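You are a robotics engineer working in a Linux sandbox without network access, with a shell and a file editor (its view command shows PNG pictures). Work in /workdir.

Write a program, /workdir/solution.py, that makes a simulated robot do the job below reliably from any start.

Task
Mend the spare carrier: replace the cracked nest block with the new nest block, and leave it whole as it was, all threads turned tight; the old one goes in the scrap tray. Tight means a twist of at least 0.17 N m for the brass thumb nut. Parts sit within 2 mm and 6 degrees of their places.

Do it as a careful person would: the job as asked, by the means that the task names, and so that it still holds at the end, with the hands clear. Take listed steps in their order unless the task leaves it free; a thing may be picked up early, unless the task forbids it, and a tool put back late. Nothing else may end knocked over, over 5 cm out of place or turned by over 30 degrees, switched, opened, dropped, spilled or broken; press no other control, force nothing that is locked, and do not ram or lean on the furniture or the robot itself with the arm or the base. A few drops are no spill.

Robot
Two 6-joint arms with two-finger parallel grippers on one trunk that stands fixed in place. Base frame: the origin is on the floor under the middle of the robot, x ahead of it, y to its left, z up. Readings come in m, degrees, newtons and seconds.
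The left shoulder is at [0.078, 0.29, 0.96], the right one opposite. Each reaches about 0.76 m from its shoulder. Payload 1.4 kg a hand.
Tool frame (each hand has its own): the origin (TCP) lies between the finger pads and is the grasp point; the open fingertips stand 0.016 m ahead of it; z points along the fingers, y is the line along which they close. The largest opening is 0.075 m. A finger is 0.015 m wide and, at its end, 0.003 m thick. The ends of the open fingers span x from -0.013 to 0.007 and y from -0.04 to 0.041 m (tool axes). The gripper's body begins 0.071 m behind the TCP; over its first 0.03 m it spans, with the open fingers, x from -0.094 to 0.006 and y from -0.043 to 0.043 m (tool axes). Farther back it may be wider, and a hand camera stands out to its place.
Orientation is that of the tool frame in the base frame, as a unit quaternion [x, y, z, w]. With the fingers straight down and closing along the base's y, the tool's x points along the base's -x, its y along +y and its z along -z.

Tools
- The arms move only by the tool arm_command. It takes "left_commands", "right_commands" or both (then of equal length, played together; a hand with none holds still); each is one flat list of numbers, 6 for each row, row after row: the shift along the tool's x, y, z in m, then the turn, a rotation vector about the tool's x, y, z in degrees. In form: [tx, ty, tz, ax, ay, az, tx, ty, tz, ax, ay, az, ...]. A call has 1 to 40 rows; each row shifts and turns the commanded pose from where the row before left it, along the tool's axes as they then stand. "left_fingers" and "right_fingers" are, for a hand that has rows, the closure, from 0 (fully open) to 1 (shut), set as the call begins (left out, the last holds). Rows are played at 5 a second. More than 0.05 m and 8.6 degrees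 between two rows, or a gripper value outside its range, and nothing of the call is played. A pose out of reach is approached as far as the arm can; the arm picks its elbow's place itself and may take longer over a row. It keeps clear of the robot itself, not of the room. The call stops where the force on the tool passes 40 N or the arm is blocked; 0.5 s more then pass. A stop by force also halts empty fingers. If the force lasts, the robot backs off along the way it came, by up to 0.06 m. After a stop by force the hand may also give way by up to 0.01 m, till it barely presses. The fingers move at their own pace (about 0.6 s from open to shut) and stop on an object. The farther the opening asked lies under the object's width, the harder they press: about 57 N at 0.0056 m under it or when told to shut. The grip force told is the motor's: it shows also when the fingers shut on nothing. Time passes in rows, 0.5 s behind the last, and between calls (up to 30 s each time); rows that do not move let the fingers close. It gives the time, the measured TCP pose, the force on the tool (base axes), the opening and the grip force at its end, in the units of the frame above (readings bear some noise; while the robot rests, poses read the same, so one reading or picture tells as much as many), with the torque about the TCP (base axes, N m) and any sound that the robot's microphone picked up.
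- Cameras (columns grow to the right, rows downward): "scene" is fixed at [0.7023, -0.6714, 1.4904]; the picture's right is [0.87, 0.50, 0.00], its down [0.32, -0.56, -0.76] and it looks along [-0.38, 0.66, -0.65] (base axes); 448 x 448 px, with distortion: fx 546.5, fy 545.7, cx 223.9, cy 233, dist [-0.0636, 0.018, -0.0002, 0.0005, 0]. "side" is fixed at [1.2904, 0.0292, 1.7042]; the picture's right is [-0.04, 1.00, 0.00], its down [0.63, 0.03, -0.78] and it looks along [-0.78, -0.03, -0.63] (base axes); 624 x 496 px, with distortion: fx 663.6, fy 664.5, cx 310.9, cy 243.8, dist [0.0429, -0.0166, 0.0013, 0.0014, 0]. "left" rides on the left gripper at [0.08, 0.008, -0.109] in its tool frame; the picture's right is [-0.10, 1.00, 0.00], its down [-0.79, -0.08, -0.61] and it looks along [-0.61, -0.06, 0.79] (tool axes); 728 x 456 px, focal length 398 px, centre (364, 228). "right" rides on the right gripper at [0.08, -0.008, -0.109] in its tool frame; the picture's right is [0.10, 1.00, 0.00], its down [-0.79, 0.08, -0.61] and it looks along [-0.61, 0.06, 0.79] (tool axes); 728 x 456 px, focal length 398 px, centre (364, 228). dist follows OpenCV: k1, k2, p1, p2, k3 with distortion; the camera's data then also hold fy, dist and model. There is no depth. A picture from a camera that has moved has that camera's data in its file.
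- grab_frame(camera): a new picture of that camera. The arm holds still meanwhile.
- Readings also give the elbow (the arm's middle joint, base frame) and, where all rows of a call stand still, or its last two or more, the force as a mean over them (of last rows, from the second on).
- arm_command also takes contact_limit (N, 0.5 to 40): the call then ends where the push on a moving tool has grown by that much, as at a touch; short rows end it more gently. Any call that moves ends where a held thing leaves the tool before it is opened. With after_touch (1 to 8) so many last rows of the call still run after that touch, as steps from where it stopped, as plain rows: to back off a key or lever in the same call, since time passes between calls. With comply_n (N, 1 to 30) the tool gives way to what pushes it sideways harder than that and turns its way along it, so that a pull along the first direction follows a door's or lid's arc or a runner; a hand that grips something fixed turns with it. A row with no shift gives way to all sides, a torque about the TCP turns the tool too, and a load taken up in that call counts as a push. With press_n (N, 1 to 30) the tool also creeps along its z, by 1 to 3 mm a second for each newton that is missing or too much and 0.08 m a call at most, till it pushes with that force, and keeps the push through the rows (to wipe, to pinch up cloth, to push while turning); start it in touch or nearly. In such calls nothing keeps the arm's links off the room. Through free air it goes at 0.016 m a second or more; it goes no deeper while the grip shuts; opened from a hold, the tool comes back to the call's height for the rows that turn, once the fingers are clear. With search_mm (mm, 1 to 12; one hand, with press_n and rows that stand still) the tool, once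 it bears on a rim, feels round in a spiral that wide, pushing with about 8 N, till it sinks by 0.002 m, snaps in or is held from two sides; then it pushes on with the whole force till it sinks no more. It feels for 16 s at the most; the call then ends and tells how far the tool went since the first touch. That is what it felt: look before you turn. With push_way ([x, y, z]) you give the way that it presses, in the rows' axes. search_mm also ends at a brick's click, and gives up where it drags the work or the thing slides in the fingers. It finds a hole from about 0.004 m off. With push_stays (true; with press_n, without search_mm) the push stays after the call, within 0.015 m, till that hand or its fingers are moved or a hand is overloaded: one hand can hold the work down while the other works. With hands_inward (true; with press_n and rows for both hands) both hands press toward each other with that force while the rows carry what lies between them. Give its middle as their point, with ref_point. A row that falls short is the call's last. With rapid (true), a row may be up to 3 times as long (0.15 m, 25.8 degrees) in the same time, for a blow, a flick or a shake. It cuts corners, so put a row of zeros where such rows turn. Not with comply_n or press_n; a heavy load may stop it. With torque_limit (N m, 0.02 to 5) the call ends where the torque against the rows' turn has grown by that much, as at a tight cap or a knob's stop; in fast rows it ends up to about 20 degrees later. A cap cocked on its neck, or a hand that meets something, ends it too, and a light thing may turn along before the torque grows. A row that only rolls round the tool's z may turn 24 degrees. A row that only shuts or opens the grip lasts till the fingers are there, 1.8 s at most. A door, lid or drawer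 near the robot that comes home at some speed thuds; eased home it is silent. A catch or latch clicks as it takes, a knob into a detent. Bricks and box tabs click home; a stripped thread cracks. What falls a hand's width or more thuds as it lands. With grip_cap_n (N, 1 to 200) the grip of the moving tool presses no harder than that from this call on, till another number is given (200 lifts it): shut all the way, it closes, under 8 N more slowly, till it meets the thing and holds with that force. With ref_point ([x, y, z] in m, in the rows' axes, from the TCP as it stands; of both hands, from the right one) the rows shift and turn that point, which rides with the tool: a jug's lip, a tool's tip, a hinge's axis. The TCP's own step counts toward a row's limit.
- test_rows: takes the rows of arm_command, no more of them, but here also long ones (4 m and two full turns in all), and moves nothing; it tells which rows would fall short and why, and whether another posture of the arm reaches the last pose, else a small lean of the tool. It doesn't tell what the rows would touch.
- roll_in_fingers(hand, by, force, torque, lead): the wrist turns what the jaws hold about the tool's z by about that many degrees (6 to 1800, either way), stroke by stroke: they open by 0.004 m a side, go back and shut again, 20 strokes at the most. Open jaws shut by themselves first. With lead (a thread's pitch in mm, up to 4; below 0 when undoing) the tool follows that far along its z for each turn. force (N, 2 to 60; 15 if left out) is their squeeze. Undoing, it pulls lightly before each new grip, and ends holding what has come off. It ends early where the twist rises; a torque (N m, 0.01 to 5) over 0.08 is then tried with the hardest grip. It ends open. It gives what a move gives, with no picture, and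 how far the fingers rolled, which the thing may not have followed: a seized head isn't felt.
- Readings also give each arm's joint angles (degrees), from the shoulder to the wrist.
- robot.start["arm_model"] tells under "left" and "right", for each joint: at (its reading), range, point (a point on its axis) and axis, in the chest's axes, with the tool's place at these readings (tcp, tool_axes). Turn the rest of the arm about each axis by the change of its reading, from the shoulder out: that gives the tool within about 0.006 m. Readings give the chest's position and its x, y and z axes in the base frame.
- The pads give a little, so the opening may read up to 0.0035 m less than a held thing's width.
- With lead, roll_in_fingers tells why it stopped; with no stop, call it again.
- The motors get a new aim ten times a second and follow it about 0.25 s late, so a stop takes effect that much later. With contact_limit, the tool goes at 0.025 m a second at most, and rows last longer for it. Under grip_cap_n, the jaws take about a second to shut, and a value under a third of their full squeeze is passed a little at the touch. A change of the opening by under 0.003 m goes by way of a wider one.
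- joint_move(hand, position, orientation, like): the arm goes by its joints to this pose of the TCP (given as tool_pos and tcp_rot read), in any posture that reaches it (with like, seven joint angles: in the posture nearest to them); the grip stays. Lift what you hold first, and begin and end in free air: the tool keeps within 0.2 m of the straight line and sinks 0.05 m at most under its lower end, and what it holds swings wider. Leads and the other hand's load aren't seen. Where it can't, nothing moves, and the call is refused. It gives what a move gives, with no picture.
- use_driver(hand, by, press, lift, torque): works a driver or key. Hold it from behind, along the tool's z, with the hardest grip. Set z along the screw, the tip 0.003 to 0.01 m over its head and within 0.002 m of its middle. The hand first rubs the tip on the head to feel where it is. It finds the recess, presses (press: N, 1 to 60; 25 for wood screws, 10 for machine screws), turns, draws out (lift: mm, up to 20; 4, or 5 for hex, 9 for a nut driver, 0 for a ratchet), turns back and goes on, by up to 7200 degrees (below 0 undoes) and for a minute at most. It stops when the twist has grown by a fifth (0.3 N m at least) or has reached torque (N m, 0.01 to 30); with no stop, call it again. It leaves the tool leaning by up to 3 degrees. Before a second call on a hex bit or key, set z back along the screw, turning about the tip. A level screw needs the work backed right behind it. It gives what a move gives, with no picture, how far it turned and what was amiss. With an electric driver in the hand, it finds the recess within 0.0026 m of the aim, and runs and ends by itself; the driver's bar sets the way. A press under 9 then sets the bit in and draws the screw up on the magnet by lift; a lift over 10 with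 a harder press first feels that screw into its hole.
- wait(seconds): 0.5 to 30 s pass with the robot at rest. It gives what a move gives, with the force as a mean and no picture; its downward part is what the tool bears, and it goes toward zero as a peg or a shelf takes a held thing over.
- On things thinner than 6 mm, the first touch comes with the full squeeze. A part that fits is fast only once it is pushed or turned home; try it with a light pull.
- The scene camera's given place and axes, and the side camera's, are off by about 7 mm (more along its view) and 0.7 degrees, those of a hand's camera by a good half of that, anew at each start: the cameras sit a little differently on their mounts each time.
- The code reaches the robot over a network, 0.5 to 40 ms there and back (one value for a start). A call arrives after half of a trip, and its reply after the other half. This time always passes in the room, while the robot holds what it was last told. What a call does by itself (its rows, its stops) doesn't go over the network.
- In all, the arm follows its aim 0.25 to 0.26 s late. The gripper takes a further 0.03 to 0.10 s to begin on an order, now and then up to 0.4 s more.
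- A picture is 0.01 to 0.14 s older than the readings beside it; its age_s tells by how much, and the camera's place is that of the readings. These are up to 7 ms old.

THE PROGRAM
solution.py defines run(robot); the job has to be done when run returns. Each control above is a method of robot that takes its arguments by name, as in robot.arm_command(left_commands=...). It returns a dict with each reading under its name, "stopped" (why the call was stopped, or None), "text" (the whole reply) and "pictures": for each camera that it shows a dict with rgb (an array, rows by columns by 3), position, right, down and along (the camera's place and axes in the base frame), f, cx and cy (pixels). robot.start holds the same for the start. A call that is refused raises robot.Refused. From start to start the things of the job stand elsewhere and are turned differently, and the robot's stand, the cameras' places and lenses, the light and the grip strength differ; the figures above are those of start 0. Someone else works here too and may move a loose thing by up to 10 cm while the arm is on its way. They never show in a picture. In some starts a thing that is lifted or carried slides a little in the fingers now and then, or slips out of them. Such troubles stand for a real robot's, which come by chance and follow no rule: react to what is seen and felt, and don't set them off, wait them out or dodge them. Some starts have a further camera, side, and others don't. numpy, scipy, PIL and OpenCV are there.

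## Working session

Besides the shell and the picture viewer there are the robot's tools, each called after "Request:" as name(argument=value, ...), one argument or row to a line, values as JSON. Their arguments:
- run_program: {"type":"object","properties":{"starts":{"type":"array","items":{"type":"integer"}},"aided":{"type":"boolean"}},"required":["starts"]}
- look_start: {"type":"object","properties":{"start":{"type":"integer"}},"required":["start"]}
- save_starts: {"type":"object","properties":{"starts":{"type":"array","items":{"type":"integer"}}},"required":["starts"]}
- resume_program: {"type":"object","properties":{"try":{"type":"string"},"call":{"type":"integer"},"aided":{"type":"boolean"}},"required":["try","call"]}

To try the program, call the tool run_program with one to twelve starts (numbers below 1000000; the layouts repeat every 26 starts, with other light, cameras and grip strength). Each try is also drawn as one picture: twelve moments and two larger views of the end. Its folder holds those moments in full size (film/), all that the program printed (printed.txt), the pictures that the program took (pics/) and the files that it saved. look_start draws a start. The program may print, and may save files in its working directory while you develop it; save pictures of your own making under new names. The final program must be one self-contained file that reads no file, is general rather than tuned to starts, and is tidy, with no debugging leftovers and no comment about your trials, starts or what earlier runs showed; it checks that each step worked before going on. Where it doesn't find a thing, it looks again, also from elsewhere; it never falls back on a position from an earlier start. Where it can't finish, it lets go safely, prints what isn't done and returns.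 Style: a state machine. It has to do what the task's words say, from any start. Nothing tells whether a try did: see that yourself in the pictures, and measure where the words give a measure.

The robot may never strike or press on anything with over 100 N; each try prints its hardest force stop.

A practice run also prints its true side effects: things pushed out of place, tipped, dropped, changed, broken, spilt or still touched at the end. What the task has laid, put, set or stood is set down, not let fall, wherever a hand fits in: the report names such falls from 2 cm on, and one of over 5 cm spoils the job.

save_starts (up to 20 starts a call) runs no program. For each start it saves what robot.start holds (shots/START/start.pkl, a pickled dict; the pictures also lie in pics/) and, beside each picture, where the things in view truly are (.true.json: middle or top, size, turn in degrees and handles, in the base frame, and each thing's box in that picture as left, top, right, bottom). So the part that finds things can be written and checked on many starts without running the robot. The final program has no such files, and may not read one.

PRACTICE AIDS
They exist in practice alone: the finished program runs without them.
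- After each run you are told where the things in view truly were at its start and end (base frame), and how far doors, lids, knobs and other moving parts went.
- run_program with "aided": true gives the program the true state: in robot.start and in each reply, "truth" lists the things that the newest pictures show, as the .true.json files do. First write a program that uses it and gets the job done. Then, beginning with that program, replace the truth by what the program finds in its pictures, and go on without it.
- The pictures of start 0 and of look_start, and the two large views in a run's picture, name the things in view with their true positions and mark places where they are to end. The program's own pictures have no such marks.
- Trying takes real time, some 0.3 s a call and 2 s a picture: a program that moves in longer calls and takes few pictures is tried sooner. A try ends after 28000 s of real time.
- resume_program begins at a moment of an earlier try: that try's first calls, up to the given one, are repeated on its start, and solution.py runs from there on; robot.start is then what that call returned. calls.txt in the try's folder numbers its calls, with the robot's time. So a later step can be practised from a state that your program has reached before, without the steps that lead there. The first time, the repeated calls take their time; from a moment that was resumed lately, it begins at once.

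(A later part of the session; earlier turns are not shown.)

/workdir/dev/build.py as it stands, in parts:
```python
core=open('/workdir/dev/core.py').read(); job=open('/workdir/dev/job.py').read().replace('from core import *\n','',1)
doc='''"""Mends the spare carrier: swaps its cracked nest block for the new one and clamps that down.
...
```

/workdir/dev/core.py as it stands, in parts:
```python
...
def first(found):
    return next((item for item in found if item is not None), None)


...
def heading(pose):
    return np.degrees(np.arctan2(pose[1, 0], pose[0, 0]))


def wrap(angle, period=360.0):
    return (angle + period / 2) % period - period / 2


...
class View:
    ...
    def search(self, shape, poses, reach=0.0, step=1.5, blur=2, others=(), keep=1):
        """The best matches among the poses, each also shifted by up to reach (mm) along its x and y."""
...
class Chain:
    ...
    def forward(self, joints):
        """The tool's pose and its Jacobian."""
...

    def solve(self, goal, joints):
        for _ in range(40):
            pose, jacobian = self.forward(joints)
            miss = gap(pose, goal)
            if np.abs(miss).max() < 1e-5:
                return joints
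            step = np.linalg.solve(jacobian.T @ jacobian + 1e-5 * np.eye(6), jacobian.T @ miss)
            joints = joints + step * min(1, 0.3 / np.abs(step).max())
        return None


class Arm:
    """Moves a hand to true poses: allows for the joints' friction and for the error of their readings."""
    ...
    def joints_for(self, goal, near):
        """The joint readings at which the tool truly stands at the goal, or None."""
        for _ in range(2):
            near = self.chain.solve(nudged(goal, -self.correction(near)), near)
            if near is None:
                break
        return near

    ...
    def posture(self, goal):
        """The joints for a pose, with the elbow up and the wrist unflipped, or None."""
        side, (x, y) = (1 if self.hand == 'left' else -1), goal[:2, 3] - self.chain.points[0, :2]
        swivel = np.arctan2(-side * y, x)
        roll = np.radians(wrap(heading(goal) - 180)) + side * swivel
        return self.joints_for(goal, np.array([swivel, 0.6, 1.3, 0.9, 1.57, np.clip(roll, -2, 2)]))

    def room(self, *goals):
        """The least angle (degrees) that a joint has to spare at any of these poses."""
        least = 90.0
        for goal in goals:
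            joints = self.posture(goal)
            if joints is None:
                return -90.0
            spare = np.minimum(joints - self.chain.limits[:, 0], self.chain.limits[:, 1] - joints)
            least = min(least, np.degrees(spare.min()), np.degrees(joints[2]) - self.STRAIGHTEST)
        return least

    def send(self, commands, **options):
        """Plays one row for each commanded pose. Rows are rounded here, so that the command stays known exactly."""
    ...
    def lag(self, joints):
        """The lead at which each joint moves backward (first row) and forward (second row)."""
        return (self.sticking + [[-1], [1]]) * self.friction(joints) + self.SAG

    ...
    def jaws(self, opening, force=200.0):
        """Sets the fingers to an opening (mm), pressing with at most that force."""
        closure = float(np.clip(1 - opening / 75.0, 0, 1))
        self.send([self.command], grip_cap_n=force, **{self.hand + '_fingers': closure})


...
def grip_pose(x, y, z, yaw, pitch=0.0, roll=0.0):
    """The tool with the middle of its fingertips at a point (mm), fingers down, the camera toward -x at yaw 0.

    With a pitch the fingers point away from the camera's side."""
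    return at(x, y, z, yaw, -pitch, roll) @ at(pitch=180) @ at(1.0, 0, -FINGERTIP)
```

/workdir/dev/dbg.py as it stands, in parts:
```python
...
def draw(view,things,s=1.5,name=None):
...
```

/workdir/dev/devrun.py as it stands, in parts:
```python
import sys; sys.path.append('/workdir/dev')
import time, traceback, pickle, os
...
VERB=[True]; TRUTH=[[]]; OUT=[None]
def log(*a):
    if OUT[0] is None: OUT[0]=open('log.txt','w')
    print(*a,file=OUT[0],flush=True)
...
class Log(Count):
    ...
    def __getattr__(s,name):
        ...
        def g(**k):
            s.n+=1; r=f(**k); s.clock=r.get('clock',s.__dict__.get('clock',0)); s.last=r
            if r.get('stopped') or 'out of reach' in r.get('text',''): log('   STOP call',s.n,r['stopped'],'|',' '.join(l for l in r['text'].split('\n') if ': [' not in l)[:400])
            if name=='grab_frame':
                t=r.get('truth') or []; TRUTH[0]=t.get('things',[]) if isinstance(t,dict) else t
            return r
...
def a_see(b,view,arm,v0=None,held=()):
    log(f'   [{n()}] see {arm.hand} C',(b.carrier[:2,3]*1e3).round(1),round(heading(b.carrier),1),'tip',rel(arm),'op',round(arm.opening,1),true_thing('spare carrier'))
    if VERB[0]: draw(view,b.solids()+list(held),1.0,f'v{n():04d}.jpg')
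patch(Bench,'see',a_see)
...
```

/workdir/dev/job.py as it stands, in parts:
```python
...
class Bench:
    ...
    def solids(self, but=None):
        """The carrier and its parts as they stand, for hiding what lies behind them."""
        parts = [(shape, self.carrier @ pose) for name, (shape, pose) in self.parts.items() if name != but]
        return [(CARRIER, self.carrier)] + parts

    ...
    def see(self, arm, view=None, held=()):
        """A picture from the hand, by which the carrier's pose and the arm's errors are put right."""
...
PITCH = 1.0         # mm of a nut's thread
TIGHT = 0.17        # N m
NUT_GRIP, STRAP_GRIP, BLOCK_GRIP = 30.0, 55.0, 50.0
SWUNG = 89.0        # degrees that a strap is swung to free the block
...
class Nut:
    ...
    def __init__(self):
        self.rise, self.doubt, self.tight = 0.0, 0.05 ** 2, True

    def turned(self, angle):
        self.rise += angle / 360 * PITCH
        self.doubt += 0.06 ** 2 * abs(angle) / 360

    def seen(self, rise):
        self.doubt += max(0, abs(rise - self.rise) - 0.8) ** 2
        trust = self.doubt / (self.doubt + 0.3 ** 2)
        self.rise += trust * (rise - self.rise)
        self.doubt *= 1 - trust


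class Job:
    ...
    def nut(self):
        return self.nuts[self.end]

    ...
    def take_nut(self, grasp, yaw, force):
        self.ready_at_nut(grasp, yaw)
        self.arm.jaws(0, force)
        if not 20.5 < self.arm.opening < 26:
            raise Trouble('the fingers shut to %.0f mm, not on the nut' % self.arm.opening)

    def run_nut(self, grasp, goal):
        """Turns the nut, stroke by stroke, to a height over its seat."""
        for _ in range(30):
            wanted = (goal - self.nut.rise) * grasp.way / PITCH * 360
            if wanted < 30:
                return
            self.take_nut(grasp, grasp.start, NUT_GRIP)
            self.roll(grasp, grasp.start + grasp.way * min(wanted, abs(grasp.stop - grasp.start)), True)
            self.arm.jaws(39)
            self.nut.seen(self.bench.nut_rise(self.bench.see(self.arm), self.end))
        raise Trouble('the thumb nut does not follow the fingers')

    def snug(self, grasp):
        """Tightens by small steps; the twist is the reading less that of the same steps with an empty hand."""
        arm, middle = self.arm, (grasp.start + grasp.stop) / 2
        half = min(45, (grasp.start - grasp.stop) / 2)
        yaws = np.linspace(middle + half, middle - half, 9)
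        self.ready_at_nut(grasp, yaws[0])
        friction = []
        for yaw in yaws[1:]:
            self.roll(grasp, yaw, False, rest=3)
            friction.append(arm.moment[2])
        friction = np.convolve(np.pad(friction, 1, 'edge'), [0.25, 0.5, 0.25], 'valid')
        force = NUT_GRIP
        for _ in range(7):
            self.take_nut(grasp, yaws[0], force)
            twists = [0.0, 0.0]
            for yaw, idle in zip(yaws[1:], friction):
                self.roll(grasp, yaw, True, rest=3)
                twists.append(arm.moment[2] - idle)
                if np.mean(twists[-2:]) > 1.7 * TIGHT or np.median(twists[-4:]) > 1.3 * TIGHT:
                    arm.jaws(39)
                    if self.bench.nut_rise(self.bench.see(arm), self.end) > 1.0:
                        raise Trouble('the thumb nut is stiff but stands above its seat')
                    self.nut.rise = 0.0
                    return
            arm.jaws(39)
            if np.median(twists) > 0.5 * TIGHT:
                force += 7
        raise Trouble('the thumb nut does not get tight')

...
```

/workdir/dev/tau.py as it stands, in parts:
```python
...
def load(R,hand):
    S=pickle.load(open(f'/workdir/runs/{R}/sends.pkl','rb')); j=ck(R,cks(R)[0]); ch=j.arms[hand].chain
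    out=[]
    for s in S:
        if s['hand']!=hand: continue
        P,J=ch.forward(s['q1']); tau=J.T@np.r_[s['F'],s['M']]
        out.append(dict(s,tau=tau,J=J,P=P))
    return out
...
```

```bash
cd /workdir; cat > dev/nuts.py <<'EOF'
import sys,re
for run in sys.argv[1:]:
    line=run
    for l in open(run+'/log.txt'):
        if l.startswith('== loosen') or l.startswith('== tighten'): line+='\n  '+' '.join(l.split()[1:4:2])
        if 'plan_turns' in l: p=l.split('plan_turns')[1].strip()
        m=re.search(r'nut (-?1) seen ([-\d.]+) count ([-\d.]+) TRUE ([-\d.]+)',l)
        if m:
            s,c,t=map(float,m.groups()[1:]); t+=round(c-t-0.15)
            if line.endswith('1'): line+=' '+p
            line+=' %.1f:%+.1f/%+.2f'%(t,s-t,c-t)
    print(line)
EOF
python3 dev/nuts.py runs/027_start*
```

```text
runs/027_start2
  loosen 1 ('left', 10, -100.0, 65.0) 0.0:+0.3/+0.00 0.5:+0.0/+0.01 ('left', 10, -100.0, 65.0) 0.9:+0.0/+0.01 ('left', 10, -100.0, 65.0) 1.4:+0.1/+0.01 ('left', 10, -100.0, 65.0) 1.8:+0.1/+0.02 2.3:+0.1/+0.02 2.8:+0.1/+0.02 3.2:+0.1/+0.04 3.7:+0.1/+0.04 4.1:+0.1/+0.04 4.6:+0.1/+0.06 5.0:+0.1/+0.06 5.2:+0.1/+0.06
  loosen -1 ('left', 25, -85.0, 30.0) 0.0:+0.1/+0.00 0.3:+0.1/+0.01 ('left', 25, -85.0, 30.0) 0.6:+0.1/+0.01 ('left', 25, -85.0, 30.0) 0.9:+0.1/+0.02 1.3:+0.1/+0.02 1.6:+0.0/+0.02 1.9:+0.0/+0.03 2.2:+0.0/+0.04 2.5:+0.0/+0.04 2.9:+0.0/+0.04 3.2:+0.0/+0.04 3.5:+0.1/+0.05 3.8:+0.1/+0.05 4.1:+0.1/+0.05 4.4:+0.1/+0.05 4.8:+0.0/+0.05 5.1:+0.0/+0.06 5.2:+0.0/+0.06
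  tighten 1 ('left', 10, -110.0, 75.0) 5.2:-0.4/+0.10 4.7:+0.6/+0.04 4.2:+0.6/+0.10 3.7:+0.6/+0.16 3.2:+0.6/+0.21 ('left', 10, -110.0, 75.0) 2.6:+0.6/+0.25 2.1:+0.6/+0.29 1.6:+0.6/+0.33 1.1:+0.6/+0.36 0.6:+0.6/+0.38 0.1:+0.6/+0.41 ('left', 10, -110.0, 75.0) -0.1:+0.0/+0.37 -0.1:-0.1/+0.26
  tighten -1 ('left', 25, -90.0, 35.0) 5.2:-0.2/+0.06 4.9:+0.2/+0.03 4.5:+0.3/+0.05 4.2:+0.3/+0.06 3.9:+0.2/+0.06 3.5:+0.2/+0.06 3.2:+0.2/+0.07 2.9:+0.2/+0.08 2.5:+0.2/+0.09 2.2:+0.2/+0.09 1.9:+0.2/+0.10 1.5:+0.3/+0.10 1.2:+0.3/+0.10 0.9:+0.3/+0.11 ('left', 25, -90.0, 35.0) 0.5:+0.3/+0.11 ('left', 25, -90.0, 35.0) 0.2:+0.3/+0.11 ('left', 25, -90.0, 35.0) -0.1:-0.0/+0.07
runs/027_start22
  loosen 1 ('left', 10, -120.0, 85.0) 0.0:+0.3/+0.00 0.6:+0.1/+0.01 ('left', 10, -120.0, 85.0) 1.1:+0.2/+0.01 ('left', 10, -120.0, 85.0) 1.7:+0.2/+0.03 2.3:+0.2/+0.04 2.8:+0.2/+0.06 3.4:+0.2/+0.07 4.0:+0.2/+0.09 4.5:+0.2/+0.11 ('left', 10, -120.0, 85.0) 5.1:+0.2/+0.12
  loosen -1 ('left', 10, -105.0, 45.0) 0.0:+0.0/+0.00 0.4:+0.2/+0.00 0.8:+0.2/+0.01 ('left', 10, -105.0, 45.0) 1.2:+0.1/+0.02 1.7:+0.2/+0.03 2.1:+0.1/+0.04 2.5:+0.1/+0.04 2.9:+0.1/+0.05 3.3:+0.1/+0.06 3.7:+0.1/+0.07 4.2:+0.1/+0.08 4.6:+0.1/+0.08 5.0:+0.1/+0.08 5.2:+0.0/+0.09
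  tighten 1 ('left', 10, -120.0, 85.0) 5.1:+0.1/+0.13 4.5:+0.4/+0.12 4.0:+0.4/+0.14 3.4:+0.4/+0.17 2.8:+0.4/+0.20 2.3:+0.4/+0.23 1.7:+0.4/+0.24 1.1:+0.3/+0.26 0.6:+0.4/+0.27 0.0:+0.2/+0.28 -0.1:-0.1/+0.24
  tighten -1 ('left', 10, -110.0, 45.0) 5.2:-0.1/+0.07 4.8:+0.2/+0.06 4.4:+0.2/+0.06 3.9:+0.2/+0.07 3.5:+0.2/+0.08 3.1:+0.2/+0.09 2.6:+0.1/+0.11 ('left', 10, -110.0, 45.0) 2.2:+0.2/+0.11 ('left', 10, -110.0, 45.0) 1.8:+0.2/+0.12 1.4:+0.2/+0.12 0.9:+0.2/+0.12 0.5:+0.1/+0.13 0.2:+0.0/+0.13 -0.1:+0.0/+0.11
runs/027_start24
  loosen 1 ('left', 10, -130.0, 80.0) 0.0:+0.2/+0.00 0.6:+0.1/+0.00 1.2:+0.1/+0.01 ('left', 10, -130.0, 80.0) 1.8:+0.1/+0.01 ('left', 10, -130.0, 80.0) 2.3:+0.1/+0.01 ('left', 10, -130.0, 80.0) 2.9:+0.1/+0.03 3.5:+0.1/+0.03 4.1:+0.1/+0.04 4.7:+0.1/+0.05 5.2:+0.1/+0.05
  loosen -1 ('left', 15, -110.0, 35.0) 0.0:+0.1/+0.00 0.4:+0.1/+0.01 ('left', 15, -110.0, 35.0) 0.8:+0.1/+0.01 ('left', 15, -110.0, 35.0) 1.2:+0.1/+0.02 1.6:+0.1/+0.03 2.0:+0.2/+0.03 2.4:+0.1/+0.05 2.8:+0.1/+0.07 3.2:+0.1/+0.06 3.6:+0.1/+0.07 4.0:+0.1/+0.08 4.4:+0.0/+0.08 4.8:+0.0/+0.08 5.2:+0.1/+0.08
  tighten 1 ('left', 10, -130.0, 80.0) 5.2:-0.3/+0.08 4.6:+0.4/+0.04 4.1:+0.5/+0.07 3.5:+0.4/+0.12 2.9:+0.4/+0.16 2.3:+0.4/+0.19 1.7:+0.4/+0.22 1.1:+0.4/+0.24 0.6:+0.4/+0.25 0.0:+0.5/+0.27 -0.1:+0.4/+0.27
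  tighten -1 ('left', 15, -120.0, 45.0) 5.2:-0.2/+0.05 4.8:+0.2/+0.02 4.3:+0.2/+0.05 3.9:+0.2/+0.06 3.4:+0.2/+0.07 3.0:+0.2/+0.09 2.5:+0.2/+0.09 2.0:+0.2/+0.10 1.6:+0.2/+0.11 ('left', 15, -120.0, 45.0) 1.1:+0.2/+0.12 0.7:+0.2/+0.12 0.2:+0.2/+0.13 -0.1:+0.6/+0.12
runs/027_start25
  loosen 1 ('left', 10, -135.0, 75.0) 0.0:+0.2/+0.00 0.6:+0.1/+0.01 ('left', 10, -135.0, 75.0) 1.2:+0.1/+0.01 ('left', 10, -135.0, 75.0) 1.8:+0.1/+0.01 ('left', 10, -135.0, 75.0) 2.3:+0.1/+0.02 2.9:+0.0/+0.02 3.5:+0.1/+0.03 4.1:+0.1/+0.04 4.7:+0.1/+0.04 5.2:+0.1/+0.04
  loosen -1 ('left', 10, -145.0, 60.0) 0.0:+0.0/+0.00 0.6:+0.1/+0.00 1.1:+0.2/+0.02 1.7:+0.2/+0.02 2.3:+0.1/+0.03 2.8:+0.2/+0.04 3.4:+0.2/+0.06 4.0:+0.2/+0.07 4.5:+0.2/+0.08 5.1:+0.2/+0.10
  tighten 1 ('left', 10, -135.0, 70.0) 5.2:-0.4/+0.09 4.7:+0.9/+0.03 4.1:+0.9/+0.17 3.5:+0.9/+0.29 2.9:+1.0/+0.39 2.4:+1.0/+0.48 1.8:+0.9/+0.55 1.2:+0.9/+0.60 0.7:+0.9/+0.64 1.1:-0.2/-0.32 -0.1:+0.8/+0.37 -0.1:+0.3/+0.30
  tighten -1 ('right', 10, -45.0, 130.0) 5.2:+0.5/+0.02 4.7:-0.0/+0.09 4.2:-0.0/+0.07 3.8:-0.0/+0.05 3.3:-0.0/+0.04 2.8:+0.0/+0.04 2.3:-0.0/+0.03 1.8:+0.0/+0.03 1.3:-0.0/+0.02 0.8:+0.0/+0.02 0.3:+0.0/+0.02 -0.1:-0.2/-0.04
runs/027_start5
  loosen 1 ('left', 10, -130.0, 40.0) 0.0:+0.2/+0.00 0.5:+0.1/+0.01 ('left', 10, -130.0, 40.0) 0.9:+0.0/+0.01 ('left', 10, -130.0, 40.0) 1.4:+0.1/+0.02 1.9:+0.1/+0.02 2.4:+0.0/+0.03 2.8:+0.0/+0.03 3.3:+0.0/+0.03 3.8:+0.0/+0.03 4.2:+0.0/+0.03 4.7:+0.0/+0.02 5.2:+0.0/+0.04 5.3:+0.4/+0.03
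  loosen -1 ('right', 10, -65.0, 115.0) 0.0:+0.1/+0.00 0.5:+0.2/+0.00 1.0:+0.3/+0.01 ('right', 10, -65.0, 115.0) 1.5:+0.3/+0.03 2.0:+0.3/+0.05 2.5:+0.3/+0.07 3.0:+0.3/+0.09 3.5:+0.3/+0.12 4.0:+0.3/+0.14 4.5:+0.3/+0.16 5.0:+0.3/+0.18 5.1:-0.0/+0.20
  tighten 1 ('left', 10, -120.0, 35.0) 5.3:-0.4/+0.07 4.8:+0.6/+0.02 4.4:+0.7/+0.09 4.0:+0.6/+0.15 3.5:+0.7/+0.21 ('left', 10, -120.0, 35.0) 3.1:+0.6/+0.26 2.7:+0.6/+0.30 2.3:+0.7/+0.34 1.8:+0.7/+0.38 1.4:+0.6/+0.42 1.0:+0.7/+0.44 0.5:+0.7/+0.47 0.1:+0.6/+0.49
  tighten 1 ('left', 15, -125.0, 40.0) -0.1:-0.3/+0.37 -0.1:+0.1/+0.21
  tighten -1 ('right', 10, -60.0, 115.0) 5.2:+0.5/+0.13 4.7:-0.1/+0.17 4.2:-0.2/+0.13 3.7:-0.2/+0.10 3.2:-0.1/+0.07 2.7:-0.1/+0.04 2.2:-0.1/+0.03 1.8:-0.1/+0.00 1.3:-0.1/-0.01 ('right', 10, -60.0, 115.0) 0.8:-0.2/-0.03 0.3:-0.2/-0.04 -0.1:-0.2/-0.15
runs/027_start9
  loosen 1 ('left', 10, -140.0, 70.0) 0.0:+0.2/+0.00 0.6:+0.0/+0.02 1.2:+0.1/+0.01 ('left', 10, -140.0, 70.0) 1.7:+0.1/+0.02 2.3:+0.1/+0.03 2.9:+0.1/+0.04 3.5:+0.1/+0.04 4.1:+0.1/+0.04 4.7:+0.0/+0.05 5.2:+0.1/+0.05
  loosen -1
  loosen -1 ('right', 10, -50.0, 125.0) 0.0:+0.1/+0.00 0.5:+0.1/+0.01 ('right', 10, -50.0, 125.0) 1.0:+0.2/+0.01 ('right', 10, -50.0, 125.0) 1.5:+0.2/+0.02 1.9:+0.2/+0.03 2.4:+0.2/+0.05 2.9:+0.2/+0.07 3.4:+0.2/+0.09 3.9:+0.3/+0.10 4.4:+0.3/+0.12 4.8:+0.3/+0.14 5.1:+0.2/+0.16
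  tighten 1 ('left', 10, -140.0, 70.0) 5.2:-0.2/+0.08 4.6:+0.4/+0.05 4.0:+0.5/+0.10 3.5:+0.4/+0.14 2.9:+0.4/+0.17 2.3:+0.4/+0.21 ('left', 10, -140.0, 70.0) 1.7:+0.4/+0.23 1.1:+0.4/+0.25 0.5:+0.4/+0.28 0.0:+0.5/+0.29 -0.1:+0.3/+0.30
  tighten -1 ('right', 10, -50.0, 125.0) 5.2:-0.0/+0.08 4.7:+0.1/+0.06 4.2:+0.1/+0.07 3.8:+0.1/+0.08 3.3:+0.1/+0.08 2.8:+0.1/+0.09 2.3:+0.1/+0.08 1.8:+0.1/+0.09 1.3:+0.1/+0.10 0.8:+0.1/+0.10 0.4:+0.1/+0.10 0.2:-0.3/+0.10
  tighten -1 ('right', 10, -50.0, 125.0) -0.1:+0.0/-0.06 -0.1:-0.1/-0.10
```

```bash
cd /workdir; cat > dev/ed.py <<'EOF'
def sub(path,a,b):
    s=open(path).read(); assert s.count(a)==1,(a,s.count(a)); open(path,'w').write(s.replace(a,b))
c='/workdir/dev/core.py'; j='/workdir/dev/job.py'; d='/workdir/dev/devrun.py'
EOF
python3 - <<'EOF'
import sys; sys.path.append('/workdir/dev')
from ed import *
sub(c,"roll = np.radians(wrap(heading(goal) - 180)) + side * swivel\n","roll = np.radians(wrap(side * (heading(goal) - 180) + np.degrees(swivel)))\n")
sub(c,'''        """Sets the fingers to an opening (mm), pressing with at most that force."""
''','''        """Sets the fingers to an opening (mm), pressing with at most that force; a wound-up wrist is eased first."""
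        lead = self.lead()
        if np.abs(lead[3:]).max() > np.radians(2):
            self.send([self.chain.forward(self.joints + np.clip(lead, *self.lag(self.joints)))[0]])
''')
sub(j,'''        self.rise, self.doubt, self.tight = 0.0, 0.05 ** 2, True

    def turned(self, angle):
        self.rise += angle / 360 * PITCH
        self.doubt += 0.06 ** 2 * abs(angle) / 360

    def seen(self, rise):
        self.doubt += max(0, abs(rise - self.rise) - 0.8) ** 2
        trust = self.doubt / (self.doubt + 0.3 ** 2)
        self.rise += trust * (rise - self.rise)
        self.doubt *= 1 - trust
''','''        self.rise, self.tight, self.excess = 0.0, True, np.zeros(3)

    def turned(self, angle):
        self.rise += angle / 360 * PITCH

    def seen(self, rise):
        """Pictures overrule the count only as far as two of the last three differ from it beyond their own error."""
        self.excess = np.r_[self.excess[1:], rise - self.rise]
        change = np.median(self.excess) - np.clip(np.median(self.excess), -0.5, 1.1)
        self.rise, self.excess = self.rise + change, self.excess - change
''')
sub(j,"            self.take_nut(grasp, grasp.start, NUT_GRIP)\n","            self.take_nut(grasp, grasp.start, UNDO_GRIP if grasp.way > 0 and self.nut.rise < 1 else NUT_GRIP)\n")
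sub(j,"NUT_GRIP, STRAP_GRIP, BLOCK_GRIP = 30.0, 55.0, 50.0","NUT_GRIP, UNDO_GRIP, STRAP_GRIP, BLOCK_GRIP = 30.0, 45.0, 55.0, 50.0")
sub(j,"self.arm), self.end)) > 1.0:" if False else "self.bench.see(arm), self.end) > 1.0:","self.bench.see(arm), self.end) > 1.6:")
sub(d,"            if name=='grab_frame':","            for l in r.get('text','').split('\\n'):\n                if any(w in l.lower() for w in ('sound','heard','thud','click','crack ','left the','slid')): log('   NOTE call',s.n,l[:200])\n            if name=='grab_frame':")
sub(d,"    if VERB[0]: draw(view,b.solids()","    if VERB[0]: draw(view,b.solids()") 
EOF
python3 - <<'EOF'
import sys; sys.path.append('/workdir/dev')
import pickle,types
from job import *
st=pickle.load(open('/workdir/shots/9/start.pkl','rb'))
r=types.SimpleNamespace(start=st)
for hand in ('left','right'):
    a=Arm(r,hand)
    for yaw in range(-180,181,30):
        q=a.posture(grip_pose(418,-42 if hand=='right' else 42,870,yaw,10)); print(hand,yaw,None if q is None else np.degrees(q).round(0))
EOF
grep -o '"text".\{0,50\}' -r start0 | head -2; python3 - <<'EOF'
import pickle
st=pickle.load(open('/workdir/shots/9/start.pkl','rb')); print(st.keys())
EOF
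```

```text
left -180 [  37.   41.   70.   77.   84. -144.]
left -150 [  37.   41.   70.   73.   81. -113.]
left -120 [ 37.  40.  71.  68.  80. -83.]
left -90 [ 37.  40.  71.  63.  82. -53.]
left -60 [ 36.  40.  71.  59.  86. -23.]
left -30 [36. 40. 72. 59. 91.  6.]
left 0 [35. 40. 71. 60. 96. 35.]
left 30 [35. 40. 71. 64. 99. 64.]
left 60 [ 34.  40.  71.  70. 100.  94.]
left 90 [ 35.  41.  70.  75.  98. 125.]
left 120 [ 35.  41.  70.  78.  94. 156.]
left 150 [  36.   41.   70.   79.   89. -174.]
left 180 [  37.   41.   70.   77.   84. -144.]
right -180 [  37.   41.   70.   77.   84. -144.]
right -150 [  36.   41.   70.   79.   89. -174.]
right -120 [ 35.  41.  70.  78.  94. 155.]
right -90 [ 35.  41.  70.  75.  98. 125.]
right -60 [ 34.  40.  71.  70. 100.  94.]
right -30 [34. 40. 71. 64. 99. 64.]
right 0 [35. 40. 71. 60. 96. 35.]
right 30 [36. 40. 72. 59. 91.  6.]
right 60 [ 36.  40.  72.  59.  86. -23.]
right 90 [ 37.  40.  71.  63.  82. -53.]
right 120 [ 37.  40.  71.  68.  80. -83.]
right 150 [  37.   41.   70.   73.   81. -113.]
right 180 [  37.   41.   70.   77.   84. -144.]
dict_keys(['stopped', 'text', 'clock', 'left_tool_pos', 'left_tcp_rot', 'left_contact_force', 'left_moment', 'left_opening', 'left_finger_force', 'left_joint angles', 'left_elbow', 'right_tool_pos', 'right_tcp_rot', 'right_contact_force', 'right_moment', 'right_opening', 'right_finger_force', 'right_joint angles', 'right_elbow', 'chest position', 'chest axes', 'pictures', 'arm_model'])
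```

```bash
cd /workdir; python3 - <<'EOF'
import sys; sys.path.append('/workdir/dev')
from ed import *
sub(c,'''        return self.joints_for(goal, np.array([swivel, 0.6, 1.3, 0.9, 1.57, np.clip(roll, -2, 2)]))
''','''        joints = self.joints_for(goal, np.array([swivel, 0.6, 1.3, 0.9, 1.57, np.clip(roll, -2, 2)]))
        return joints if joints is not None and self.chain.spare(joints) > 0 else None
''')
sub(c,'''            spare = np.minimum(joints - self.chain.limits[:, 0], self.chain.limits[:, 1] - joints)
            least = min(least, np.degrees(spare.min()), np.degrees(joints[2]) - self.STRAIGHTEST)
''','''            least = min(least, self.chain.spare(joints), np.degrees(joints[2]) - self.STRAIGHTEST)
''')
sub(c,'''    def solve(self, goal, joints):''','''    def spare(self, joints):
        """The least angle (degrees) between a joint and its limit."""
        return np.degrees(np.minimum(joints - self.limits[:, 0], self.limits[:, 1] - joints).min())

    def solve(self, goal, joints):''')
EOF
python3 -c "import sys; sys.path.append('dev'); import devrun"; nproc
```

```text
2
```

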